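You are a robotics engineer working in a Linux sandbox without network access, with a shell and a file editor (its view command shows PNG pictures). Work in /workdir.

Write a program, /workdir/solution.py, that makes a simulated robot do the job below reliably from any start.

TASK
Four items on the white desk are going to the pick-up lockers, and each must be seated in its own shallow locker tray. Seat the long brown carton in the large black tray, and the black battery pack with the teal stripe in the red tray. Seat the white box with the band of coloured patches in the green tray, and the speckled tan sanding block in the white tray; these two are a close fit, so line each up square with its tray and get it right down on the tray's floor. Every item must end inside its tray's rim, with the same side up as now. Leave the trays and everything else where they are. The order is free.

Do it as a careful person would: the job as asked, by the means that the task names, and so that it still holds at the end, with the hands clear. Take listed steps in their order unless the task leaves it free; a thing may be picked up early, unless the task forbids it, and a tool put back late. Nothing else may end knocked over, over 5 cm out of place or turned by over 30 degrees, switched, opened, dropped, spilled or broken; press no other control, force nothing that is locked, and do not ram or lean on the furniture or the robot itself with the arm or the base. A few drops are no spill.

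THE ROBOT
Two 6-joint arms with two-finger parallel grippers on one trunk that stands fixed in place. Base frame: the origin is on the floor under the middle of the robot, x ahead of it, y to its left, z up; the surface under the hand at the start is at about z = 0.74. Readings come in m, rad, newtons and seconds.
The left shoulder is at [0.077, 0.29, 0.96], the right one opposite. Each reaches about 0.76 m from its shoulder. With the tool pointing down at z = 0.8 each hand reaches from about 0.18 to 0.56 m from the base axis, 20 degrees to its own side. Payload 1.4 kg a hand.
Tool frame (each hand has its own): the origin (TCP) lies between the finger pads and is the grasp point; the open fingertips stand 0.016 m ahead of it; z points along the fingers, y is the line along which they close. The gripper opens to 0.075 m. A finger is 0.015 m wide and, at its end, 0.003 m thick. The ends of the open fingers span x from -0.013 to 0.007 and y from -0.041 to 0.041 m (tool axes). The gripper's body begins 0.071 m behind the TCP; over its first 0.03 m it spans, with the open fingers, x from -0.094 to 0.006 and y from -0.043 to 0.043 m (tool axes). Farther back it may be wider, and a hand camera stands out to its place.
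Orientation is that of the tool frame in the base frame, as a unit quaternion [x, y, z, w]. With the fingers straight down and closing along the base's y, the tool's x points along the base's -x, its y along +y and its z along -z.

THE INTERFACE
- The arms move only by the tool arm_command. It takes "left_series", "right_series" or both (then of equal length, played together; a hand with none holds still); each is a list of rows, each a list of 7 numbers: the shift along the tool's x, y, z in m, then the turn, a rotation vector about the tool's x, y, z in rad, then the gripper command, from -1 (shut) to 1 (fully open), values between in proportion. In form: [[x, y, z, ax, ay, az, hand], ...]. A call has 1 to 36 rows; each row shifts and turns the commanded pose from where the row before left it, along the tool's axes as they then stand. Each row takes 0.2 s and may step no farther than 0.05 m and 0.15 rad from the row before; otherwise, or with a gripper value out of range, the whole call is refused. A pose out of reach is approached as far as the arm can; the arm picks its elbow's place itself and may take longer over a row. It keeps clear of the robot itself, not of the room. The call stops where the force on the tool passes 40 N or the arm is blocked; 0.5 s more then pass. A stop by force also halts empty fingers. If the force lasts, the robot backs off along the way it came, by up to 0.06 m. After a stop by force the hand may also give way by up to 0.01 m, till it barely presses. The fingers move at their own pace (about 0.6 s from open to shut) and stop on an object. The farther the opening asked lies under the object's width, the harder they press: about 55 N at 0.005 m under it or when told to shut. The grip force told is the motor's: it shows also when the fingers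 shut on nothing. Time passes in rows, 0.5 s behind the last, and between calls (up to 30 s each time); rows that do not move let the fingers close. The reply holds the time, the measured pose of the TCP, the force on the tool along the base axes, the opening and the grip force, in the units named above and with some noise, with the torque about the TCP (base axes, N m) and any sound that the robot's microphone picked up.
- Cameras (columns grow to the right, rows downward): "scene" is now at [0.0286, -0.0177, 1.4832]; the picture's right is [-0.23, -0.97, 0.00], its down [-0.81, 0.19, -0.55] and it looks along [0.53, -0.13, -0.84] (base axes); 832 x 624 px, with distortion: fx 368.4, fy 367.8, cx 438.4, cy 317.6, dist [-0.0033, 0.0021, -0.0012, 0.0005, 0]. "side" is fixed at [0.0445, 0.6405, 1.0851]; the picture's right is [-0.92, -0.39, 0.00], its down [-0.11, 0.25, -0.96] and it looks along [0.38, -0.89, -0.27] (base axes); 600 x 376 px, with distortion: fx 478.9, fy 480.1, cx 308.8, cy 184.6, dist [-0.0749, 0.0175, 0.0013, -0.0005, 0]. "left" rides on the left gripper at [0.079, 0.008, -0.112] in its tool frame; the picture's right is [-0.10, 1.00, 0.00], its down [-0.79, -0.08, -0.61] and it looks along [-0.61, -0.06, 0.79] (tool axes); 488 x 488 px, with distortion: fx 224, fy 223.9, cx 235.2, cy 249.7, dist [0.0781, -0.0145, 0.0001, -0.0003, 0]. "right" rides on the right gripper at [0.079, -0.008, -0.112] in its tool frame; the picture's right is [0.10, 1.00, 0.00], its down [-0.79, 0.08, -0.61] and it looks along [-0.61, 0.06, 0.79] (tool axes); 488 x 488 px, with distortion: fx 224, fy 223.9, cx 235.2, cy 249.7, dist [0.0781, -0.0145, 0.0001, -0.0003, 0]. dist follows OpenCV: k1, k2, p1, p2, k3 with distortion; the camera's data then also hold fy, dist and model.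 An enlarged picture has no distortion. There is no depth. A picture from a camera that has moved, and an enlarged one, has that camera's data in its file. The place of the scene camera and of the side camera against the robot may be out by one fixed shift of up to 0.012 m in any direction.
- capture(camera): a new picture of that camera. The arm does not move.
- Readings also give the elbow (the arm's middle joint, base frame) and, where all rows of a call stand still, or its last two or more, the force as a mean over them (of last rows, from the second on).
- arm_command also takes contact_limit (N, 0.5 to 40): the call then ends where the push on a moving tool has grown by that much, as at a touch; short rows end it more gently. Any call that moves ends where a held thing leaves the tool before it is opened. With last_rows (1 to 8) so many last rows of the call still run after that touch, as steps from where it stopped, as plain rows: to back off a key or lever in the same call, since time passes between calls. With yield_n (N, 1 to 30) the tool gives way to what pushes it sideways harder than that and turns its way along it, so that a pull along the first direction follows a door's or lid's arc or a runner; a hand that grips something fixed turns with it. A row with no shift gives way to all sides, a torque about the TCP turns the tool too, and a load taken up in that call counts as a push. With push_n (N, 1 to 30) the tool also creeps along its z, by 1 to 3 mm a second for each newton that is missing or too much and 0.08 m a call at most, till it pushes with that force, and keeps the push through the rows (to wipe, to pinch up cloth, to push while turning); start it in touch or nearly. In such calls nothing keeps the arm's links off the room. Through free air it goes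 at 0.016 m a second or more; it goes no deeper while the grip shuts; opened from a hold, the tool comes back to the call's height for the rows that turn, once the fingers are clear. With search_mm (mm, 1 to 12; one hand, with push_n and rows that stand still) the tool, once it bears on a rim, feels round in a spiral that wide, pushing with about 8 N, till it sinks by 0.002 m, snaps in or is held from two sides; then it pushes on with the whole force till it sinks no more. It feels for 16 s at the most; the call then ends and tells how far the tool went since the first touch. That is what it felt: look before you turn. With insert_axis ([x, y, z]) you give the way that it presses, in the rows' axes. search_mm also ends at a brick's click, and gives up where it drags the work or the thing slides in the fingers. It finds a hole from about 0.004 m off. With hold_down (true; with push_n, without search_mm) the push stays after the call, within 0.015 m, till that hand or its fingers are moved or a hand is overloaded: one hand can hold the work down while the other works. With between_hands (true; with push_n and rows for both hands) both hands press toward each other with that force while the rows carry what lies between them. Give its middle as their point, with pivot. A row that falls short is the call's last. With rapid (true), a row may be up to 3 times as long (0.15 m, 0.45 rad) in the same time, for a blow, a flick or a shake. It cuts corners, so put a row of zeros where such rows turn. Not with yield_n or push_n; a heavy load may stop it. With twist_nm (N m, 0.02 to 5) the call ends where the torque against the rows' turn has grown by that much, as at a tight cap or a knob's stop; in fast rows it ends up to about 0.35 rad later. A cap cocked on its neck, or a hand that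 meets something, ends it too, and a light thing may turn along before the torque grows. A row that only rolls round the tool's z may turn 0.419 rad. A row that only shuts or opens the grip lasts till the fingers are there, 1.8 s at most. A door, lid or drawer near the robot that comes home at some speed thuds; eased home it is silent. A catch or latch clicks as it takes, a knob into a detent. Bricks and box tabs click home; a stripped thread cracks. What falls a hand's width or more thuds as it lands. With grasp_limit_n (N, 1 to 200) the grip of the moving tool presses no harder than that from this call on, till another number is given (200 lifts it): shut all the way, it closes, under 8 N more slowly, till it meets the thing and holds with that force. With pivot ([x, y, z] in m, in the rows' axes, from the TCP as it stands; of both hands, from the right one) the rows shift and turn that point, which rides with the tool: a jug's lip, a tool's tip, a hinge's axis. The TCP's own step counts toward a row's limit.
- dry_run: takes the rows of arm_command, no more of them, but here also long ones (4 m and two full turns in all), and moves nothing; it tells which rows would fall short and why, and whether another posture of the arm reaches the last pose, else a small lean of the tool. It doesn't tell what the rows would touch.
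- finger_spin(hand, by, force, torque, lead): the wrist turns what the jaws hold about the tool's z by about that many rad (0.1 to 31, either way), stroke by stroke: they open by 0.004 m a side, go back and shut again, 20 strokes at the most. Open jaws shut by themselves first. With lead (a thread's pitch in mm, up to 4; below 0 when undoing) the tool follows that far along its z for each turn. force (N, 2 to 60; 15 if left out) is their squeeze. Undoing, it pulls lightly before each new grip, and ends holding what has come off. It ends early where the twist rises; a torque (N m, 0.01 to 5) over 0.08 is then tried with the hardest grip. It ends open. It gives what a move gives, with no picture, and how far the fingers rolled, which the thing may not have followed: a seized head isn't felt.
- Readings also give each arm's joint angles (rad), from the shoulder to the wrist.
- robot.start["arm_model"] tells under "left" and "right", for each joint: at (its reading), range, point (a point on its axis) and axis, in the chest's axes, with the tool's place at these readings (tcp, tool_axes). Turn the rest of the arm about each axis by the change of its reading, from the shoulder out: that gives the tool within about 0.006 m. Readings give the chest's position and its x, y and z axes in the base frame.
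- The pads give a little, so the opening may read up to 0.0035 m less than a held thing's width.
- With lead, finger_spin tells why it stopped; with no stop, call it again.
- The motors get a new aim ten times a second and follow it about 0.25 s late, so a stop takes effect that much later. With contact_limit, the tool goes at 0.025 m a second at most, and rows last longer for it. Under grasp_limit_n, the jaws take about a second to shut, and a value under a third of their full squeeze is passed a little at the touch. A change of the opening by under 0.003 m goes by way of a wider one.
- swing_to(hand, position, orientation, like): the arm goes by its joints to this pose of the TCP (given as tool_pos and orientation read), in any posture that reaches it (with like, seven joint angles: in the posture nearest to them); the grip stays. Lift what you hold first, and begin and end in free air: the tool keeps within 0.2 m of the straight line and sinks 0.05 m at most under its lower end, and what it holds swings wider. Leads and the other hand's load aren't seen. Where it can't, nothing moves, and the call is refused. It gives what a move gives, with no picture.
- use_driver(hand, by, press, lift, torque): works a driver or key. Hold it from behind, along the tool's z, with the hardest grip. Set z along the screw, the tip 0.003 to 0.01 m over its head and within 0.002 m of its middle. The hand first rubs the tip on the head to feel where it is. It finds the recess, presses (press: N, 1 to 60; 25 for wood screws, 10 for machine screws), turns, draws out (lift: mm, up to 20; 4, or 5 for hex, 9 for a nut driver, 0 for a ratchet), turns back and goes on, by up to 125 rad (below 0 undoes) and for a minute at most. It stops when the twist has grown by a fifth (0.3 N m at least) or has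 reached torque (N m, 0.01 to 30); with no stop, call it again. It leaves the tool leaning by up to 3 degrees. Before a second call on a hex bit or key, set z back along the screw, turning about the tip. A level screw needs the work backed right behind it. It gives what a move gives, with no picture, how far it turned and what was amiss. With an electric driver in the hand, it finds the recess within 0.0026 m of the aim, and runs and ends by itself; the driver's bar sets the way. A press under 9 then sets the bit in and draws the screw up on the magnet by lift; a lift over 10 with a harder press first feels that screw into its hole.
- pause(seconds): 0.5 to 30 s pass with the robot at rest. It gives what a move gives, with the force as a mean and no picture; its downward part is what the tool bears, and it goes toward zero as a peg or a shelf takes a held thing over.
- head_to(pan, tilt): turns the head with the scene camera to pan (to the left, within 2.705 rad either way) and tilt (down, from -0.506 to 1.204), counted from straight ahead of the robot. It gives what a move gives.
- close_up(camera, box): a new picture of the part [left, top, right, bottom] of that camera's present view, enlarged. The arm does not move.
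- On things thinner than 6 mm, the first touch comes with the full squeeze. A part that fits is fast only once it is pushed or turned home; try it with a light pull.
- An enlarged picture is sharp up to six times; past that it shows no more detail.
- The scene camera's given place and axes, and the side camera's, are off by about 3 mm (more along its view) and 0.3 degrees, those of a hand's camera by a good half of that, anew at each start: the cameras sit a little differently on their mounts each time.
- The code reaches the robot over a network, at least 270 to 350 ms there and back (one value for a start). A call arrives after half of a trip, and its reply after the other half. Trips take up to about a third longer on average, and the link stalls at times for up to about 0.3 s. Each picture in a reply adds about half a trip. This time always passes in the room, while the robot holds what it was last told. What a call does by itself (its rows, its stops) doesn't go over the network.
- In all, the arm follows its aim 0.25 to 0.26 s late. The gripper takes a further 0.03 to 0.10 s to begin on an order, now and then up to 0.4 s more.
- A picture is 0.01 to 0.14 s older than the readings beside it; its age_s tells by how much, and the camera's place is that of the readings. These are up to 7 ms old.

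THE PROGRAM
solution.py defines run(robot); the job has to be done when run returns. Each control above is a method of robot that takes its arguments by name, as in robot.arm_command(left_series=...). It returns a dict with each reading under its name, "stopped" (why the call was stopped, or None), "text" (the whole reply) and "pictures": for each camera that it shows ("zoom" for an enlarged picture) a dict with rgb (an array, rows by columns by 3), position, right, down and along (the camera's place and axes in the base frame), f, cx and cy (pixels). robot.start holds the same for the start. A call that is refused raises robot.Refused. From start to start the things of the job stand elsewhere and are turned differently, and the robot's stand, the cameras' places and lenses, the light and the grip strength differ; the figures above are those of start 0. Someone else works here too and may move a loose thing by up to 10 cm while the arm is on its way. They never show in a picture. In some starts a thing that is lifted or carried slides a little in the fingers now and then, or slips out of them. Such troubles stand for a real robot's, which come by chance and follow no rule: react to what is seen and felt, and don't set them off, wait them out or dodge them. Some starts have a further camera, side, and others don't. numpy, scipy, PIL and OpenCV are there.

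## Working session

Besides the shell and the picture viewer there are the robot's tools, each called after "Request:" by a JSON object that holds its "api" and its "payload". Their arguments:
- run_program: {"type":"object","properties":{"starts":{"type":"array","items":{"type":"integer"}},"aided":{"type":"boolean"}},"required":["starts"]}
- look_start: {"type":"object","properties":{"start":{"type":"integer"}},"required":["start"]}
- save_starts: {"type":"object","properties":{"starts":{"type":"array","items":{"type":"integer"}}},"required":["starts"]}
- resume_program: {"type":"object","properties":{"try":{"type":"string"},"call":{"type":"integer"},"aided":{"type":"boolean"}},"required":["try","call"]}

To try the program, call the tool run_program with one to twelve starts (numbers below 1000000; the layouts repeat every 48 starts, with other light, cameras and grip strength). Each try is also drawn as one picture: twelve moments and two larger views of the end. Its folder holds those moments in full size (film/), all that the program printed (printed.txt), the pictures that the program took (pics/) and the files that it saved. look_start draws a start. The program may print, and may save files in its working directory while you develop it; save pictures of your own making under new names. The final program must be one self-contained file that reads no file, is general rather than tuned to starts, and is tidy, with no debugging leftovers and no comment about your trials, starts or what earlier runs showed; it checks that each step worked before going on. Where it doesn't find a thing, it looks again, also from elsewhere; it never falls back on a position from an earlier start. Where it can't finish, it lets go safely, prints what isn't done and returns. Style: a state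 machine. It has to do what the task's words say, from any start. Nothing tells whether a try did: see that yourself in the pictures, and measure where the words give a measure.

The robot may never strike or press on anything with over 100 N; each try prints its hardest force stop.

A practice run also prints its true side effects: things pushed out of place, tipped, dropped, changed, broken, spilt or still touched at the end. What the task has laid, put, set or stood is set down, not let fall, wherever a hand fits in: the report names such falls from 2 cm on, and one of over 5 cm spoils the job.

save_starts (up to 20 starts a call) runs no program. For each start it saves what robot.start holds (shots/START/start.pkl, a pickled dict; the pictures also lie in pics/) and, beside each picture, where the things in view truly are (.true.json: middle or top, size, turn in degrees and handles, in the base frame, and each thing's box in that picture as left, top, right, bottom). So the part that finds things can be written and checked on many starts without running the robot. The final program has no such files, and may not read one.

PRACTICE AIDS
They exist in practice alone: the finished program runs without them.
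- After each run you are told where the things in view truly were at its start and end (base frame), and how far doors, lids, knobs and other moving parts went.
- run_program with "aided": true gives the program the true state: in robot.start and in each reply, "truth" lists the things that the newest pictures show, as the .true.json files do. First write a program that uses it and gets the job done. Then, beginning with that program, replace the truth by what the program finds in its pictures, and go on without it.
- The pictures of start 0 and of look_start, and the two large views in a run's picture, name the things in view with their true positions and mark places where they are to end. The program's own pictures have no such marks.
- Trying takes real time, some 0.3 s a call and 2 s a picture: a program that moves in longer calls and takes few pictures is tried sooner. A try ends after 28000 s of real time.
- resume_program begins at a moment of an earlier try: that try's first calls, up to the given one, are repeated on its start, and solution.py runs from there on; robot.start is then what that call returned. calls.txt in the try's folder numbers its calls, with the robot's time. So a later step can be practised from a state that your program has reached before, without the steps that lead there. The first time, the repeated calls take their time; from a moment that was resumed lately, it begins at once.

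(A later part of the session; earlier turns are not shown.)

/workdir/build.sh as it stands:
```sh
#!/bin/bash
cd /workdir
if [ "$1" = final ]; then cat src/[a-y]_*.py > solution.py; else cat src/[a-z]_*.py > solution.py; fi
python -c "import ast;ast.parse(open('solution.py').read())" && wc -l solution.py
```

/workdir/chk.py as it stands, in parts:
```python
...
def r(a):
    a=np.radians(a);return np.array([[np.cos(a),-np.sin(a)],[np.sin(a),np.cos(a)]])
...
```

```bash
cd /workdir; ./build.sh final; python st.py 034 | cut -c1-600
```

```text
1898 solution.py
034_start194 box:l40/s7/r18/c8 block:l30/s0/r48/c3 WITHDRAW@185 arton:r20/s0/r136/c4 ttery:r55/s0/r18/c8 END calls 331 t 562.3 cpu 67.6 qmin 0.36
034_start200 box:r30/s0/r30/c4 block:l20/s0/r65/c3 arton:r40/s0/r192/c4 ttery:l50/s0/r48/c16> ttery:r45/s0/r69/c4 END calls 390 t 675.2 cpu 86.7 qmin 0.37
034_start204 box:l25/s0/r71/c4 block:l20/s0/r74/c3 arton:r15/s0/r109/c2 ttery:l50/s16/r18/c26> ttery:r45/s0/r127/c4 END calls 377 t 660.4 cpu 85.7 qmin 0.46
034_start205 box:l20/s0/r57/c3 block:l20/s0/r44/c3 arton:r5/s0/r150/c4 ttery:r40/s0/r27/c5 END calls 291 t 494.0 cpu 71.8 qmin 0.46
034_start208 box:l25/s0/r79/c4 block:l10/s0/r57/c3 arton:r10/s0/r119/c4 ttery:l55/s7/r18/c21> ttery:r50/s0/r121/c6 END calls 387 t 652.7 cpu 82.2 qmin 0.28
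034_start214 box:l20/s0/r62/c3 block:l15/s0/r80/c2 arton:r10/s0/r79/c7 ttery:l50/s0/r46/c17> RECOVER@276 WITHDRAW@276 ttery:l45/s0/r53/c16> ttery:r40/s0/r97/c6 END calls 425 t 723.9 cpu 103. qmin 0.00
034_start215 box:l20/s0/r80/c3 block:l15/s0/r74/c2 !STOPPED 106 stopped in row 8 (left hand): the held thing lef RECOVER@106 WITHDRAW@108 block:l15/s0/r83/c2 WITHDRAW@189 arton:l40/s0/r95/c17 ttery:l50/s0/r31/c17> !STOPPED 307 stopped in row 4 (left hand): the held thing lef RECOVER@307 WITHDRAW@309 ttery:r35/s0/r37/c5 END calls 394 t 688.1 cpu 89.1 qmin 0.48
034_start222 box:l15/s0/r71/c2 blay:0.39(MOVED 11) block:l10/s0/r103/c2 arton:r20/s0/r234/c5 look#32 {'black tray'} ttery:r45/s7/r15/c13 END calls 286 t 502.2 cpu 79.2 qmin 0.38
034_start235 box:r5/s0/r159/c2 block:r30/s0/r51/c3 arton:r0/s0/r269/c16 !STOPPED 185 stopped in row 8 (right hand): the held thing le RECOVER@185 WITHDRAW@186 arton:r0/s0/r261/c17 ttery:r40/s10/r118/c20 END calls 319 t 571.2 cpu 80.5 qmin 0.31
034_start238 box:r5/s0/r72/c4 block:l10/s0/r98/c2 arton:l45/s7/r163/c20 ttery:l50/s16/r15/c16 !STOPPED 273 stopped in row 1 (left hand): the held thing lef RECOVER@273 WITHDRAW@274 ttery:l30/s21/r25/c28 END calls 374 t 673.4 cpu 100. qmin 0.00
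```

```bash
cd /workdir && cp solution.py final_035.py && wc -l solution.py && python -c "import ast;ast.parse(open('solution.py').read())" && grep -n "print(" solution.py | head -30 && cat chk.py && cat seq.py
```

```text
1898 solution.py
1889:            print(f"The arms could not be parked: {reason}")
1892:                print(f"Not done: the {name} is not seated in the {TRAY_OF[name]}.")
1894:            print("All four items are seated.")
import numpy as np
S={'carton':((.160,.058),(.200,.110),.770),'box':((.100,.060),(.120,.080),.766),'block':((.110,.062),(.120,.080),.759),'battery':((.056,.080),(.120,.080),.769)}
R={280:[(.473,-.2,.77,-4),(.472,-.2,176),(.411,.025,.766,8),(.412,.026,8),(.439,.133,.759,-3),(.44,.137,-2),(.676,-.021,.769,165),(.683,-.02,-102)],
281:[(.445,-.232,.77,178),(.441,-.233,-2),(.418,-.007,.766,-1),(.42,-.005,0),(.421,.094,.759,0),(.421,.095,0),(.655,-.198,.769,14),(.664,-.199,104)],
282:[(.424,-.277,.77,-179),(.426,-.283,1),(.37,-.005,.766,0),(.37,-.005,0),(.369,.097,.759,0),(.371,.095,0),(.633,-.124,.769,-34),(.633,-.125,-122)],
283:[(.238,-.437,.77,-49),(.219,-.445,-45),(.35,-.228,.766,-43),(.349,-.229,137),(.43,-.142,.759,-25),(.431,-.137,156),(.396,-.541,.769,164),(.395,-.541,-106)],
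284:[(.364,-.227,.77,-11),(.363,-.234,169),(.318,.045,.766,0),(.32,.045,0),(.332,.168,.759,-4),(.334,.167,-4),(.618,-.11,.769,-146),(.622,-.109,116)],
285:[(.486,-.16,.77,11),(.485,-.16,-169),(.419,.093,.766,180),(.42,.095,0),(.418,.197,.759,1),(.42,.195,1),(.676,-.065,.769,-33),(.685,-.062,61)],
286:[(.435,-.227,.77,-1),(.432,-.243,2),(.319,.045,.766,0),(.32,.045,0),(.321,.146,.759,0),(.321,.145,0),(.6,-.074,.769,45),(.602,-.076,-45)],
287:[(.456,-.287,.77,-4),(.457,-.294,-3),(.393,-.017,.766,-81),(.392,-.018,99),(.437,.109,.759,-175),(.436,.11,5),(.678,-.187,.769,141),(.683,-.192,-129)],
288:[(.373,-.273,.77,-178),(.372,-.279,-177),(.32,-.005,.766,0),(.32,-.005,0),(.32,.095,.759,1),(.32,.095,0),(.574,-.228,.769,-107),(.575,-.229,163)],
289:[(.539,-.211,.77,176),(.539,-.211,175),(.368,.044,.766,-180),(.37,.045,0),(.37,.145,.759,-180),(.37,.145,0),(.564,-.069,.769,-177),(.57,-.07,-90)]}
def r(a):
    a=np.radians(a);return np.array([[np.cos(a),-np.sin(a)],[np.sin(a),np.cos(a)]])
for s,v in R.items():
    o=[]
    for k,(n,(it,tr,z)) in enumerate(S.items()):
        i,t=v[2*k],v[2*k+1]
        c=np.array([(x,y) for x in(-.5,.5) for y in(-.5,.5)])*it
        p=(c@r(i[3]).T+i[:2]-np.array(t[:2]))@r(t[2])
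        o.append(f'{n} room {1000*np.min(np.array(tr)/2-.003-np.abs(p)):.1f} dz {1000*(i[2]-z):.0f}')
    print(s,' | '.join(o))
import sys,glob,os,json,numpy as np
for d in sorted(glob.glob(f'runs/{sys.argv[1]}*')):
    o=[];n=0
    for f in sorted(glob.glob(d+'/pics/*_zoom.json')):
        j=json.load(open(f)); p=j.get('position') or j.get('pos')
        if p[2]>1.35: o.append(f'{n} H{os.path.basename(f)[:3]}'); n=0
        else: n+=1
    print(d[-3:],' '.join(o),n)
```

Request:
{"api": "run_program", "payload": {"starts": [290,291,292,293,294,295,296,297,298,299]}}

```text
start 290: the program ran to its end; ended at 574 s after 337 calls; force stops 0; side effects: none; picture: runs/035_start290/film.png
truly, at the start (base frame, m): small carton middle [0.418, -0.067, 0.766], turned -15.0 degrees; scrap tray top [0.435, -0.225, 0.744], turned -2.0 degrees; box of colour swatches middle [0.559, 0.005, 0.762], turned -90.0 degrees; pass tray top [0.37, 0.045, 0.744], turned 0.0 degrees; sanding block middle [0.582, 0.131, 0.755], turned 8.0 degrees; bearing tray top [0.357, 0.153, 0.744], turned 178.0 degrees; battery pack middle [0.694, 0.029, 0.765], turned -46.0 degrees; reject tray top [0.679, -0.084, 0.744], turned -9.0 degrees; scrap tray middle [0.435, -0.225, 0.75], turned -2.0 degrees; pass tray middle [0.37, 0.045, 0.748], turned 0.0 degrees; bearing tray middle [0.357, 0.153, 0.748], turned 178.0 degrees; printed feather ornament middle [0.467, 0.327, 0.804], turned -30.0 degrees; reject tray middle [0.679, -0.084, 0.748], turned -9.0 degrees
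truly, at the end (base frame, m): small carton middle [0.435, -0.221, 0.77], turned -2.0 degrees; scrap tray top [0.435, -0.225, 0.744], turned -2.0 degrees; box of colour swatches middle [0.368, 0.046, 0.766], turned 0.0 degrees; pass tray top [0.37, 0.045, 0.744], turned 0.0 degrees; sanding block middle [0.361, 0.151, 0.759], turned -2.0 degrees; bearing tray top [0.363, 0.153, 0.744], turned 178.0 degrees; battery pack middle [0.677, -0.084, 0.769], turned -101.0 degrees; reject tray top [0.679, -0.084, 0.744], turned -9.0 degrees; left tent flap middle [0.361, -0.577, 1.138], turned to 0.0 degrees (shut 0.0, open 88.0); hair spray can cap middle [0.485, 0.5, 0.963], turned -82.0 degrees; left tent hem middle [0.361, -0.578, 0.78], turned to 0.0 degrees (shut 0.0, open 88.0); hair spray can middle [0.485, 0.5, 0.855], turned -82.0 degrees; printed feather ornament middle [0.467, 0.327, 0.804], turned -30.0 degrees
truly, parts that move: left tent flap turns from 0 (shut) to 88 (open) degrees: 0 at the start, 0 to 0 on the way, 0 at the end; left tent hem turns from 0 (shut) to 88 (open) degrees: 0 at the start, 0 to 0 on the way, 0 at the end; table lamp switch turns from -19 (shut) to 19 (open) degrees: 19 at the start, 19 to 19 on the way, 19 at the end
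All four items are seated.

start 291: the program ran to its end; ended at 537 s after 313 calls; force stops 0; side effects: none; picture: runs/035_start291/film.png
truly, at the start (base frame, m): small carton middle [0.413, -0.04, 0.766], turned -1.0 degrees; scrap tray top [0.42, -0.16, 0.744], turned 0.0 degrees; box of colour swatches middle [0.51, 0.095, 0.762], turned 0.0 degrees; pass tray top [0.348, 0.074, 0.744], turned 85.0 degrees; sanding block middle [0.576, 0.206, 0.755], turned -6.0 degrees; bearing tray top [0.366, 0.196, 0.744], turned 175.0 degrees; battery pack middle [0.552, 0.007, 0.765], turned 179.0 degrees; reject tray top [0.673, -0.016, 0.744], turned 133.0 degrees; scrap tray middle [0.42, -0.16, 0.75], turned 0.0 degrees; pass tray middle [0.348, 0.074, 0.748], turned 85.0 degrees; bearing tray middle [0.366, 0.196, 0.748], turned 175.0 degrees; printed feather ornament middle [0.467, 0.377, 0.804], turned -30.0 degrees; reject tray middle [0.673, -0.016, 0.748], turned 133.0 degrees; computer mouse middle [0.515, 0.45, 0.763], turned -65.0 degrees
truly, at the end (base frame, m): small carton middle [0.424, -0.161, 0.77], turned 0.0 degrees; scrap tray top [0.42, -0.16, 0.744], turned 0.0 degrees; box of colour swatches middle [0.35, 0.073, 0.766], turned -96.0 degrees; pass tray top [0.348, 0.074, 0.744], turned 85.0 degrees; sanding block middle [0.366, 0.196, 0.759], turned -5.0 degrees; bearing tray top [0.368, 0.196, 0.744], turned 175.0 degrees; battery pack middle [0.671, -0.013, 0.769], turned -137.0 degrees; reject tray top [0.673, -0.016, 0.744], turned 133.0 degrees; left tent flap middle [0.361, -0.527, 1.138], turned to 0.0 degrees (shut 0.0, open 88.0); left tent hem middle [0.361, -0.528, 0.78], turned to 0.0 degrees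 (shut 0.0, open 88.0); hair spray can cap middle [0.485, 0.55, 0.963], turned -82.0 degrees; hair spray can middle [0.485, 0.55, 0.855], turned -82.0 degrees; printed feather ornament middle [0.467, 0.377, 0.804], turned -30.0 degrees
truly, parts that move: left tent flap turns from 0 (shut) to 88 (open) degrees: 0 at the start, 0 to 0 on the way, 0 at the end; left tent hem turns from 0 (shut) to 88 (open) degrees: 0 at the start, 0 to 0 on the way, 0 at the end; table lamp switch turns from -19 (shut) to 19 (open) degrees: 19 at the start, 19 to 19 on the way, 19 at the end
All four items are seated.

start 292: the program ran to its end; ended at 604 s after 365 calls; force stops 0; side effects: none; picture: runs/035_start292/film.png
truly, at the start (base frame, m): small carton middle [0.406, -0.128, 0.766], turned -151.0 degrees; scrap tray top [0.42, -0.26, 0.744], turned 0.0 degrees; box of colour swatches middle [0.51, -0.005, 0.762], turned 0.0 degrees; pass tray top [0.37, -0.005, 0.744], turned 0.0 degrees; sanding block middle [0.604, 0.107, 0.755], turned -23.0 degrees; bearing tray top [0.37, 0.115, 0.744], turned 9.0 degrees; battery pack middle [0.64, 0.01, 0.765], turned -90.0 degrees; reject tray top [0.616, -0.124, 0.744], turned 112.0 degrees; bearing tray middle [0.37, 0.115, 0.748], turned 9.0 degrees; printed feather ornament middle [0.467, 0.277, 0.804], turned -30.0 degrees; pass tray middle [0.37, -0.005, 0.748], turned 0.0 degrees; scrap tray middle [0.42, -0.26, 0.75], turned 0.0 degrees; computer mouse middle [0.515, 0.35, 0.763], turned -65.0 degrees; hair spray can cap middle [0.485, 0.45, 0.963], turned -82.0 degrees; hair spray can middle [0.485, 0.45, 0.855], turned -82.0 degrees; reject tray middle [0.616, -0.124, 0.748], turned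 112.0 degrees
truly, at the end (base frame, m): small carton middle [0.419, -0.262, 0.77], turned 180.0 degrees; scrap tray top [0.42, -0.26, 0.744], turned 0.0 degrees; box of colour swatches middle [0.369, -0.004, 0.766], turned 0.0 degrees; pass tray top [0.37, -0.005, 0.744], turned 0.0 degrees; sanding block middle [0.371, 0.118, 0.759], turned 10.0 degrees; bearing tray top [0.371, 0.115, 0.744], turned 10.0 degrees; battery pack middle [0.61, -0.124, 0.769], turned -158.0 degrees; left tent flap middle [0.361, -0.627, 1.138], turned to 0.0 degrees (shut 0.0, open 88.0); hair spray can cap middle [0.485, 0.45, 0.963], turned -82.0 degrees; hair spray can middle [0.485, 0.45, 0.855], turned -82.0 degrees; left tent hem middle [0.361, -0.628, 0.78], turned to 0.0 degrees (shut 0.0, open 88.0); printed feather ornament middle [0.467, 0.277, 0.804], turned -30.0 degrees; scrap tray middle [0.42, -0.26, 0.75], turned 0.0 degrees
truly, parts that move: left tent flap turns from 0 (shut) to 88 (open) degrees: 0 at the start, 0 to 0 on the way, 0 at the end; left tent hem turns from 0 (shut) to 88 (open) degrees: 0 at the start, 0 to 0 on the way, 0 at the end; table lamp switch turns from -19 (shut) to 19 (open) degrees: 19 at the start, 19 to 19 on the way, 19 at the end
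All four items are seated.

start 293: the program ran to its end; ended at 570 s after 319 calls; force stops 0; side effects: none; picture: runs/035_start293/film.png
truly, at the start (base frame, m): small carton middle [0.421, -0.146, 0.766], turned 4.0 degrees; scrap tray top [0.489, -0.267, 0.744], turned -175.0 degrees; box of colour swatches middle [0.614, -0.003, 0.762], turned 174.0 degrees; pass tray top [0.42, -0.005, 0.744], turned 0.0 degrees; sanding block middle [0.645, 0.084, 0.755], turned -3.0 degrees; bearing tray top [0.396, 0.097, 0.744], turned 4.0 degrees; battery pack middle [0.737, -0.089, 0.765], turned -33.0 degrees; reject tray top [0.602, -0.132, 0.744], turned -161.0 degrees; bearing tray middle [0.396, 0.097, 0.748], turned 4.0 degrees; pass tray middle [0.42, -0.005, 0.748], turned 0.0 degrees; printed feather ornament middle [0.517, 0.277, 0.804], turned -30.0 degrees; scrap tray middle [0.489, -0.267, 0.75], turned -175.0 degrees; reject tray middle [0.602, -0.132, 0.748], turned -161.0 degrees; computer mouse middle [0.565, 0.35, 0.763], turned -65.0 degrees; hair spray can cap middle [0.535, 0.45, 0.963], turned -82.0 degrees; hair spray can middle [0.535, 0.45, 0.855], turned -82.0 degrees
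truly, at the end (base frame, m): small carton middle [0.49, -0.269, 0.77], turned 5.0 degrees; scrap tray top [0.489, -0.267, 0.744], turned -175.0 degrees; box of colour swatches middle [0.418, -0.006, 0.766], turned -180.0 degrees; pass tray top [0.42, -0.005, 0.744], turned 0.0 degrees; sanding block middle [0.396, 0.099, 0.759], turned 4.0 degrees; bearing tray top [0.396, 0.097, 0.744], turned 4.0 degrees; battery pack middle [0.598, -0.129, 0.769], turned -71.0 degrees; reject tray top [0.602, -0.132, 0.744], turned -161.0 degrees; left tent flap middle [0.411, -0.627, 1.138], turned to 0.0 degrees (shut 0.0, open 88.0); hair spray can cap middle [0.535, 0.45, 0.963], turned -82.0 degrees; left tent hem middle [0.411, -0.628, 0.78], turned to 0.0 degrees (shut 0.0, open 88.0); hair spray can middle [0.535, 0.45, 0.855], turned -82.0 degrees
truly, parts that move: left tent flap turns from 0 (shut) to 88 (open) degrees: 0 at the start, 0 to 0 on the way, 0 at the end; left tent left zip slides from 0 (shut) to 637 (open) mm: 0 at the start, 0 to 0 on the way, 0 at the end; left tent hem turns from 0 (shut) to 88 (open) degrees: 0 at the start, 0 to 0 on the way, 0 at the end; table lamp switch turns from -19 (shut) to 19 (open) degrees: 19 at the start, 19 to 19 on the way, 19 at the end
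All four items are seated.

start 294: the program ran to its end; ended at 494 s after 279 calls; force stops 0; side effects: none; picture: runs/035_start294/film.png
truly, at the start (base frame, m): small carton middle [0.383, -0.13, 0.766], turned 171.0 degrees; scrap tray top [0.451, -0.256, 0.744], turned -175.0 degrees; box of colour swatches middle [0.46, -0.005, 0.762], turned 0.0 degrees; pass tray top [0.32, -0.005, 0.744], turned 0.0 degrees; sanding block middle [0.479, 0.102, 0.755], turned -81.0 degrees; bearing tray top [0.32, 0.095, 0.744], turned 0.0 degrees; battery pack middle [0.583, 0.067, 0.765], turned 88.0 degrees; reject tray top [0.601, -0.071, 0.744], turned -162.0 degrees; scrap tray middle [0.451, -0.256, 0.75], turned -175.0 degrees; pass tray middle [0.32, -0.005, 0.748], turned 0.0 degrees; bearing tray middle [0.32, 0.095, 0.748], turned 0.0 degrees; printed feather ornament middle [0.417, 0.277, 0.804], turned -30.0 degrees; reject tray middle [0.601, -0.071, 0.748], turned -162.0 degrees; hair spray can cap middle [0.435, 0.45, 0.963], turned -82.0 degrees; computer mouse middle [0.465, 0.35, 0.763], turned -65.0 degrees; hair spray can middle [0.435, 0.45, 0.855], turned -82.0 degrees
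truly, at the end (base frame, m): small carton middle [0.451, -0.258, 0.77], turned -176.0 degrees; scrap tray top [0.451, -0.256, 0.744], turned -175.0 degrees; box of colour swatches middle [0.32, -0.006, 0.766], turned 0.0 degrees; pass tray top [0.32, -0.005, 0.744], turned 0.0 degrees; sanding block middle [0.32, 0.094, 0.759], turned -1.0 degrees; bearing tray top [0.322, 0.095, 0.744], turned 0.0 degrees; battery pack middle [0.6, -0.071, 0.769], turned 108.0 degrees; reject tray top [0.601, -0.071, 0.744], turned -162.0 degrees; left tent flap middle [0.311, -0.627, 1.138], turned to 0.0 degrees (shut 0.0, open 88.0); hair spray can cap middle [0.435, 0.45, 0.963], turned -82.0 degrees; hair spray can middle [0.435, 0.45, 0.855], turned -82.0 degrees; left tent hem middle [0.311, -0.628, 0.78], turned to 0.0 degrees (shut 0.0, open 88.0); printed feather ornament middle [0.417, 0.277, 0.804], turned -30.0 degrees; padded mailer middle [0.511, 0.528, 0.843], turned -38.0 degrees; padded mailer middle [0.517, 0.531, 0.848], turned -38.0 degrees; padded mailer middle [0.523, 0.535, 0.853], turned -38.0 degrees
truly, parts that move: left tent flap turns from 0 (shut) to 88 (open) degrees: 0 at the start, 0 to 0 on the way, 0 at the end; left tent hem turns from 0 (shut) to 88 (open) degrees: 0 at the start, 0 to 0 on the way, 0 at the end; table lamp switch turns from -19 (shut) to 19 (open) degrees: 19 at the start, 19 to 19 on the way, 19 at the end
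All four items are seated.

start 295: the program ran to its end; ended at 602 s after 366 calls; force stops 0; side effects: none; picture: runs/035_start295/film.png
truly, at the start (base frame, m): small carton middle [0.421, -0.103, 0.766], turned -180.0 degrees; scrap tray top [0.471, -0.251, 0.744], turned -178.0 degrees; box of colour swatches middle [0.474, 0.0, 0.762], turned 89.0 degrees; pass tray top [0.37, -0.005, 0.744], turned 0.0 degrees; sanding block middle [0.651, 0.103, 0.755], turned -142.0 degrees; bearing tray top [0.353, 0.096, 0.744], turned -177.0 degrees; battery pack middle [0.675, -0.126, 0.765], turned -2.0 degrees; reject tray top [0.57, -0.12, 0.744], turned -90.0 degrees; bearing tray middle [0.353, 0.096, 0.748], turned -177.0 degrees; pass tray middle [0.37, -0.005, 0.748], turned 0.0 degrees; printed feather ornament middle [0.467, 0.277, 0.804], turned -30.0 degrees; scrap tray middle [0.471, -0.251, 0.75], turned -178.0 degrees; computer mouse middle [0.515, 0.35, 0.763], turned -65.0 degrees; reject tray middle [0.57, -0.12, 0.748], turned -90.0 degrees; hair spray can middle [0.485, 0.45, 0.855], turned -82.0 degrees
truly, at the end (base frame, m): small carton middle [0.47, -0.253, 0.77], turned -179.0 degrees; scrap tray top [0.471, -0.251, 0.744], turned -178.0 degrees; box of colour swatches middle [0.37, -0.004, 0.766], turned 0.0 degrees; pass tray top [0.37, -0.005, 0.744], turned 0.0 degrees; sanding block middle [0.37, 0.098, 0.759], turned -173.0 degrees; bearing tray top [0.369, 0.095, 0.744], turned -175.0 degrees; battery pack middle [0.571, -0.114, 0.769], turned -3.0 degrees; reject tray top [0.57, -0.12, 0.744], turned -90.0 degrees; left tent flap middle [0.361, -0.627, 1.138], turned to 0.0 degrees (shut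 0.0, open 88.0); hair spray can cap middle [0.485, 0.45, 0.963], turned -82.0 degrees; hair spray can middle [0.485, 0.45, 0.855], turned -82.0 degrees; left tent hem middle [0.361, -0.628, 0.78], turned to 0.0 degrees (shut 0.0, open 88.0); printed feather ornament middle [0.467, 0.277, 0.804], turned -30.0 degrees
truly, parts that move: left tent flap turns from 0 (shut) to 88 (open) degrees: 0 at the start, 0 to 0 on the way, 0 at the end; left tent hem turns from 0 (shut) to 88 (open) degrees: 0 at the start, 0 to 0 on the way, 0 at the end; table lamp switch turns from -19 (shut) to 19 (open) degrees: 19 at the start, 19 to 19 on the way, 19 at the end
All four items are seated.

start 296: the program ran to its end; ended at 674 s after 395 calls; force stops 0; side effects: none; picture: runs/035_start296/film.png
truly, at the start (base frame, m): small carton middle [0.486, -0.108, 0.766], turned -2.0 degrees; scrap tray top [0.392, -0.268, 0.744], turned 159.0 degrees; box of colour swatches middle [0.531, 0.0, 0.762], turned 88.0 degrees; pass tray top [0.37, -0.005, 0.744], turned 0.0 degrees; sanding block middle [0.52, 0.1, 0.755], turned 0.0 degrees; bearing tray top [0.356, 0.096, 0.744], turned -3.0 degrees; battery pack middle [0.645, 0.076, 0.765], turned 41.0 degrees; reject tray top [0.662, -0.178, 0.744], turned -8.0 degrees; left tent hem middle [0.361, -0.628, 0.78], turned to 0.0 degrees (shut 0.0, open 88.0); left tent flap middle [0.361, -0.627, 1.138], turned to 0.0 degrees (shut 0.0, open 88.0); bearing tray middle [0.356, 0.096, 0.748], turned -3.0 degrees; pass tray middle [0.37, -0.005, 0.748], turned 0.0 degrees; printed feather ornament middle [0.467, 0.277, 0.804], turned -30.0 degrees; scrap tray middle [0.392, -0.268, 0.75], turned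 159.0 degrees; computer mouse middle [0.515, 0.35, 0.763], turned -65.0 degrees; hair spray can cap middle [0.485, 0.45, 0.963], turned -82.0 degrees
truly, at the end (base frame, m): small carton middle [0.392, -0.27, 0.77], turned -21.0 degrees; scrap tray top [0.392, -0.268, 0.744], turned 159.0 degrees; box of colour swatches middle [0.37, -0.005, 0.766], turned 0.0 degrees; pass tray top [0.37, -0.005, 0.744], turned 0.0 degrees; sanding block middle [0.354, 0.094, 0.759], turned -3.0 degrees; bearing tray top [0.355, 0.096, 0.744], turned -3.0 degrees; battery pack middle [0.663, -0.179, 0.769], turned 82.0 degrees; reject tray top [0.662, -0.178, 0.744], turned -8.0 degrees; left tent flap middle [0.361, -0.627, 1.138], turned to 0.0 degrees (shut 0.0, open 88.0); hair spray can cap middle [0.485, 0.45, 0.963], turned -82.0 degrees; left tent hem middle [0.361, -0.628, 0.78], turned to 0.0 degrees (shut 0.0, open 88.0); hair spray can middle [0.485, 0.45, 0.855], turned -82.0 degrees; scrap tray middle [0.392, -0.268, 0.75], turned 159.0 degrees; printed feather ornament middle [0.467, 0.277, 0.804], turned -30.0 degrees
truly, parts that move: left tent hem turns from 0 (shut) to 88 (open) degrees: 0 at the start, 0 to 0 on the way, 0 at the end; left tent flap turns from 0 (shut) to 88 (open) degrees: 0 at the start, 0 to 0 on the way, 0 at the end; left tent left zip slides from 0 (shut) to 637 (open) mm: 0 at the start, 0 to 0 on the way, 0 at the end; table lamp switch turns from -19 (shut) to 19 (open) degrees: 19 at the start, 19 to 19 on the way, 19 at the end
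All four items are seated.

start 297: the program ran to its end; ended at 736 s after 430 calls; force stops 0; side effects: none; picture: runs/035_start297/film.png
truly, at the start (base frame, m): small carton middle [0.404, -0.07, 0.766], turned -169.0 degrees; scrap tray top [0.42, -0.21, 0.744], turned 0.0 degrees; box of colour swatches middle [0.519, 0.038, 0.762], turned 0.0 degrees; pass tray top [0.37, 0.045, 0.744], turned 0.0 degrees; sanding block middle [0.541, 0.145, 0.755], turned 33.0 degrees; bearing tray top [0.37, 0.145, 0.744], turned 0.0 degrees; battery pack middle [0.678, 0.07, 0.765], turned -59.0 degrees; reject tray top [0.672, -0.096, 0.744], turned -143.0 degrees; bearing tray middle [0.37, 0.145, 0.748], turned 0.0 degrees; pass tray middle [0.37, 0.045, 0.748], turned 0.0 degrees; scrap tray middle [0.42, -0.21, 0.75], turned 0.0 degrees; printed feather ornament middle [0.467, 0.327, 0.804], turned -30.0 degrees; computer mouse middle [0.515, 0.4, 0.763], turned -65.0 degrees; reject tray middle [0.672, -0.096, 0.748], turned -143.0 degrees; hair spray can cap middle [0.485, 0.5, 0.963], turned -82.0 degrees; hair spray can middle [0.485, 0.5, 0.855], turned -82.0 degrees
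truly, at the end (base frame, m): small carton middle [0.421, -0.21, 0.77], turned 180.0 degrees; scrap tray top [0.42, -0.21, 0.744], turned 0.0 degrees; box of colour swatches middle [0.369, 0.046, 0.766], turned 0.0 degrees; pass tray top [0.37, 0.045, 0.744], turned 0.0 degrees; sanding block middle [0.371, 0.148, 0.759], turned 0.0 degrees; bearing tray top [0.371, 0.145, 0.744], turned 1.0 degrees; battery pack middle [0.666, -0.091, 0.769], turned -52.0 degrees; reject tray top [0.672, -0.096, 0.744], turned -143.0 degrees; left tent flap middle [0.361, -0.577, 1.138], turned to 0.0 degrees (shut 0.0, open 88.0); hair spray can cap middle [0.485, 0.5, 0.963], turned -82.0 degrees; left tent hem middle [0.361, -0.578, 0.78], turned to 0.0 degrees (shut 0.0, open 88.0); hair spray can middle [0.485, 0.5, 0.855], turned -82.0 degrees; printed feather ornament middle [0.467, 0.327, 0.804], turned -30.0 degrees
truly, parts that move: left tent flap turns from 0 (shut) to 88 (open) degrees: 0 at the start, 0 to 0 on the way, 0 at the end; left tent hem turns from 0 (shut) to 88 (open) degrees: 0 at the start, 0 to 0 on the way, 0 at the end; table lamp switch turns from -19 (shut) to 19 (open) degrees: 19 at the start, 19 to 19 on the way, 19 at the end
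All four items are seated.

start 298: the program ran to its end; ended at 677 s after 400 calls; force stops 0; side effects: none; picture: runs/035_start298/film.png
truly, at the start (base frame, m): small carton middle [0.404, -0.139, 0.766], turned 172.0 degrees; scrap tray top [0.42, -0.26, 0.744], turned 0.0 degrees; box of colour swatches middle [0.572, -0.064, 0.762], turned 175.0 degrees; pass tray top [0.387, -0.021, 0.744], turned -34.0 degrees; sanding block middle [0.57, 0.089, 0.755], turned -80.0 degrees; bearing tray top [0.389, 0.106, 0.744], turned 178.0 degrees; battery pack middle [0.699, 0.044, 0.765], turned -113.0 degrees; reject tray top [0.629, -0.227, 0.744], turned -10.0 degrees; bearing tray middle [0.389, 0.106, 0.748], turned 178.0 degrees; scrap tray middle [0.42, -0.26, 0.75], turned 0.0 degrees; pass tray middle [0.387, -0.021, 0.748], turned -34.0 degrees; printed feather ornament middle [0.467, 0.277, 0.804], turned -30.0 degrees; reject tray middle [0.629, -0.227, 0.748], turned -10.0 degrees; computer mouse middle [0.515, 0.35, 0.763], turned -65.0 degrees; hair spray can cap middle [0.485, 0.45, 0.963], turned -82.0 degrees; hair spray can middle [0.485, 0.45, 0.855], turned -82.0 degrees
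truly, at the end (base frame, m): small carton middle [0.417, -0.26, 0.77], turned -180.0 degrees; scrap tray top [0.42, -0.26, 0.744], turned 0.0 degrees; box of colour swatches middle [0.383, -0.02, 0.766], turned 145.0 degrees; pass tray top [0.387, -0.021, 0.744], turned -34.0 degrees; sanding block middle [0.389, 0.109, 0.759], turned 179.0 degrees; bearing tray top [0.389, 0.106, 0.744], turned 178.0 degrees; battery pack middle [0.63, -0.226, 0.769], turned -99.0 degrees; reject tray top [0.629, -0.227, 0.744], turned -9.0 degrees; left tent flap middle [0.361, -0.627, 1.138], turned to 0.0 degrees (shut 0.0, open 88.0); hair spray can cap middle [0.485, 0.45, 0.963], turned -82.0 degrees; hair spray can middle [0.485, 0.45, 0.855], turned -82.0 degrees; left tent hem middle [0.361, -0.628, 0.78], turned to 0.0 degrees (shut 0.0, open 88.0); printed feather ornament middle [0.467, 0.277, 0.804], turned -30.0 degrees; scrap tray middle [0.42, -0.26, 0.75], turned 0.0 degrees
truly, parts that move: left tent flap turns from 0 (shut) to 88 (open) degrees: 0 at the start, 0 to 0 on the way, 0 at the end; left tent hem turns from 0 (shut) to 88 (open) degrees: 0 at the start, 0 to 0 on the way, 0 at the end; table lamp switch turns from -19 (shut) to 19 (open) degrees: 19 at the start, 19 to 19 on the way, 19 at the end
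All four items are seated.

start 299: the program ran to its end; ended at 732 s after 427 calls; force stops 0; side effects: none; picture: runs/035_start299/film.png
truly, at the start (base frame, m): small carton middle [0.468, -0.067, 0.766], turned -15.0 degrees; scrap tray top [0.458, -0.23, 0.744], turned -166.0 degrees; box of colour swatches middle [0.56, 0.045, 0.762], turned 0.0 degrees; pass tray top [0.42, 0.045, 0.744], turned 0.0 degrees; sanding block middle [0.618, 0.159, 0.755], turned -23.0 degrees; bearing tray top [0.42, 0.145, 0.744], turned 0.0 degrees; battery pack middle [0.697, 0.035, 0.765], turned -144.0 degrees; reject tray top [0.629, -0.137, 0.744], turned 84.0 degrees; bearing tray middle [0.42, 0.145, 0.748], turned 0.0 degrees; pass tray middle [0.42, 0.045, 0.748], turned 0.0 degrees; left tent hem middle [0.411, -0.578, 0.78], turned to 0.0 degrees (shut 0.0, open 88.0); printed feather ornament middle [0.517, 0.327, 0.804], turned -30.0 degrees; left tent flap middle [0.411, -0.577, 1.138], turned to 0.0 degrees (shut 0.0, open 88.0); scrap tray middle [0.458, -0.23, 0.75], turned -166.0 degrees; computer mouse middle [0.565, 0.4, 0.763], turned -65.0 degrees; hair spray can middle [0.535, 0.5, 0.855], turned -82.0 degrees
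truly, at the end (base frame, m): small carton middle [0.457, -0.222, 0.77], turned 13.0 degrees; scrap tray top [0.458, -0.23, 0.744], turned -166.0 degrees; box of colour swatches middle [0.419, 0.044, 0.766], turned 0.0 degrees; pass tray top [0.42, 0.045, 0.744], turned 0.0 degrees; sanding block middle [0.418, 0.146, 0.759], turned 0.0 degrees; bearing tray top [0.42, 0.145, 0.744], turned 0.0 degrees; battery pack middle [0.624, -0.138, 0.769], turned -6.0 degrees; reject tray top [0.629, -0.137, 0.744], turned 84.0 degrees; left tent flap middle [0.411, -0.577, 1.138], turned to 0.0 degrees (shut 0.0, open 88.0); hair spray can cap middle [0.535, 0.5, 0.963], turned -82.0 degrees; left tent hem middle [0.411, -0.578, 0.78], turned to 0.0 degrees (shut 0.0, open 88.0); hair spray can middle [0.535, 0.5, 0.855], turned -82.0 degrees
truly, parts that move: left tent hem turns from 0 (shut) to 88 (open) degrees: 0 at the start, 0 to 0 on the way, 0 at the end; left tent flap turns from 0 (shut) to 88 (open) degrees: 0 at the start, 0 to 0 on the way, 0 at the end; left tent left zip slides from 0 (shut) to 637 (open) mm: 0 at the start, 0 to 0 on the way, 0 at the end; table lamp switch turns from -19 (shut) to 19 (open) degrees: 19 at the start, 19 to 19 on the way, 19 at the end; computer tower power button slides from 0 (shut) to 3 (open) mm: -0 at the start, -0 to -0 on the way, -0 at the end
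All four items are seated.
```

```bash
cd /workdir && cat > chk35.py <<'E'
import re
src=open('chk.py').read()
R='''R={290:[(.435,-.221,.77,-2),(.435,-.225,-2),(.368,.046,.766,0),(.37,.045,0),(.361,.151,.759,-2),(.363,.153,178),(.677,-.084,.769,-101),(.679,-.084,-9)],
291:[(.424,-.161,.77,0),(.42,-.16,0),(.35,.073,.766,-96),(.348,.074,85),(.366,.196,.759,-5),(.368,.196,175),(.671,-.013,.769,-137),(.673,-.016,133)],
292:[(.419,-.262,.77,180),(.42,-.26,0),(.369,-.004,.766,0),(.37,-.005,0),(.371,.118,.759,10),(.371,.115,10),(.61,-.124,.769,-158),(.616,-.124,112)],
293:[(.49,-.269,.77,5),(.489,-.267,-175),(.418,-.006,.766,-180),(.42,-.005,0),(.396,.099,.759,4),(.396,.097,4),(.598,-.129,.769,-71),(.602,-.132,-161)],
294:[(.451,-.258,.77,-176),(.451,-.256,-175),(.32,-.006,.766,0),(.32,-.005,0),(.32,.094,.759,-1),(.322,.095,0),(.6,-.071,.769,108),(.601,-.071,-162)],
295:[(.47,-.253,.77,-179),(.471,-.251,-178),(.37,-.004,.766,0),(.37,-.005,0),(.37,.098,.759,-173),(.369,.095,-175),(.571,-.114,.769,-3),(.57,-.12,-90)],
296:[(.392,-.27,.77,-21),(.392,-.268,159),(.37,-.005,.766,0),(.37,-.005,0),(.354,.094,.759,-3),(.355,.096,-3),(.663,-.179,.769,82),(.662,-.178,-8)],
297:[(.421,-.21,.77,180),(.42,-.21,0),(.369,.046,.766,0),(.37,.045,0),(.371,.148,.759,0),(.371,.145,1),(.666,-.091,.769,-52),(.672,-.096,-143)],
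298:[(.417,-.26,.77,-180),(.42,-.26,0),(.383,-.02,.766,145),(.387,-.021,-34),(.389,.109,.759,179),(.389,.106,178),(.63,-.226,.769,-99),(.629,-.227,-9)],
299:[(.457,-.222,.77,13),(.458,-.23,-166),(.419,.044,.766,0),(.42,.045,0),(.418,.146,.759,0),(.42,.145,0),(.624,-.138,.769,-6),(.629,-.137,84)]}
'''
a=src.index('R={');b=src.index('def r(a)')
exec(src[:a]+R+src[b:])
E
python chk35.py; python seq.py 035; cat mont2.py; ls runs/035_start297; cat runs/035_start29*/printed.txt; grep -il "thud\|left the tool\|leaves" runs/035*/calls.txt; head -20 runs/035_start297/calls.txt
```

```text
290 carton room 16.9 dz 0 | box room 5.0 dz 0 | block room 0.1 dz 0 | battery room 7.3 dz 0
291 carton room 13.0 dz 0 | box room 4.1 dz 0 | block room 0.0 dz 0 | battery room 8.4 dz 0
292 carton room 16.0 dz 0 | box room 6.0 dz 0 | block room 1.5 dz 0 | battery room 3.4 dz 0
293 carton room 16.2 dz 0 | box room 5.0 dz 0 | block room 1.9 dz 0 | battery room 4.9 dz 0
294 carton room 16.3 dz 0 | box room 6.0 dz 0 | block room -0.5 dz 0 | battery room 8.7 dz 0
295 carton room 15.4 dz 0 | box room 6.0 dz 0 | block room -0.3 dz 0 | battery room 5.9 dz 0
296 carton room 16.3 dz 0 | box room 7.0 dz 0 | block room 1.1 dz 0 | battery room 8.1 dz 0
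297 carton room 16.0 dz 0 | box room 6.0 dz 0 | block room 1.4 dz 0 | battery room 0.7 dz 0
298 carton room 14.0 dz 0 | box room 2.6 dz 0 | block room 1.4 dz 0 | battery room 7.9 dz 0
299 carton room 13.6 dz 0 | box room 6.0 dz 0 | block room 0.0 dz 0 | battery room 4.1 dz 0
290 0 H012 0 H019 17 H122 16 H218 1 H234 12 H295 12 H380 0
291 0 H011 0 H018 18 H114 15 H196 11 H255 14 H354 0
292 0 H011 0 H019 4 H072 13 H157 16 H249 15 H317 16 H407 0
293 0 H011 0 H019 13 H099 17 H198 1 H213 11 H273 13 H361 0
294 0 H012 0 H019 11 H094 17 H185 12 H244 12 H317 0
295 0 H012 0 H019 15 H118 21 H233 12 H309 15 H411 0
296 0 H011 0 H018 14 H116 14 H196 1 H210 14 H278 14 H357 16 H440 0
297 0 H011 0 H018 2 H044 16 H147 16 H236 1 H251 12 H314 13 H397 12 H475 0
298 0 H011 0 H018 1 H040 15 H125 17 H225 10 H278 16 H369 14 H444 0
299 0 H011 0 H018 11 H093 2 H117 15 H208 17 H297 18 H394 15 H473 0
import sys,glob,os,cv2,numpy as np
rows=[];W=190;N=10
for spec in sys.argv[1:]:
    run,a,b=spec.split(':')
    fs=[f for f in sorted(glob.glob(f'runs/{run}/pics/*_zoom.png')) if int(a)<=int(os.path.basename(f)[:3])<=int(b)]
    ims=[]
    for f in fs:
        im=cv2.resize(cv2.imread(f),(W,int(W*.8)),interpolation=cv2.INTER_AREA); im=(255*(im/255.)**0.8).astype(np.uint8)
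        cv2.putText(im,run[-3:]+'/'+os.path.basename(f)[:3],(3,14),0,0.45,(0,255,255),1); ims.append(im)
    while len(ims)%N: ims.append(ims[0]*0)
    rows+=[np.hstack(ims[i:i+N]) for i in range(0,len(ims),N)]
cv2.imwrite('v/m.png',np.vstack(rows))
calls.txt
film
film.png
pics
printed.txt
solution.py
All four items are seated.
All four items are seated.
All four items are seated.
All four items are seated.
All four items are seated.
All four items are seated.
All four items are seated.
All four items are seated.
All four items are seated.
All four items are seated.
1 1.2 s pause
2 6.5 s arm_command
3 7.9 s pause
4 9.2 s pause
5 14.5 s arm_command
6 15.8 s pause
7 17.3 s head_to
8 17.7 s capture
9 19.6 s close_up
10 23.5 s arm_command
11 24.9 s pause
12 28.6 s arm_command
13 29.9 s pause
14 30.3 s close_up
15 53.6 s arm_command
16 55.6 s arm_command
17 57.0 s pause
18 57.3 s close_up
19 61.1 s arm_command
20 62.5 s pause
```

```bash
cd /workdir && python mont2.py 035_start296:210:440 035_start297:251:475 && cp v/m.png v/m1.png && python mont2.py 035_start298:225:444 035_start299:208:473 && cp v/m.png v/m2.png
```

```text
(no output)
```

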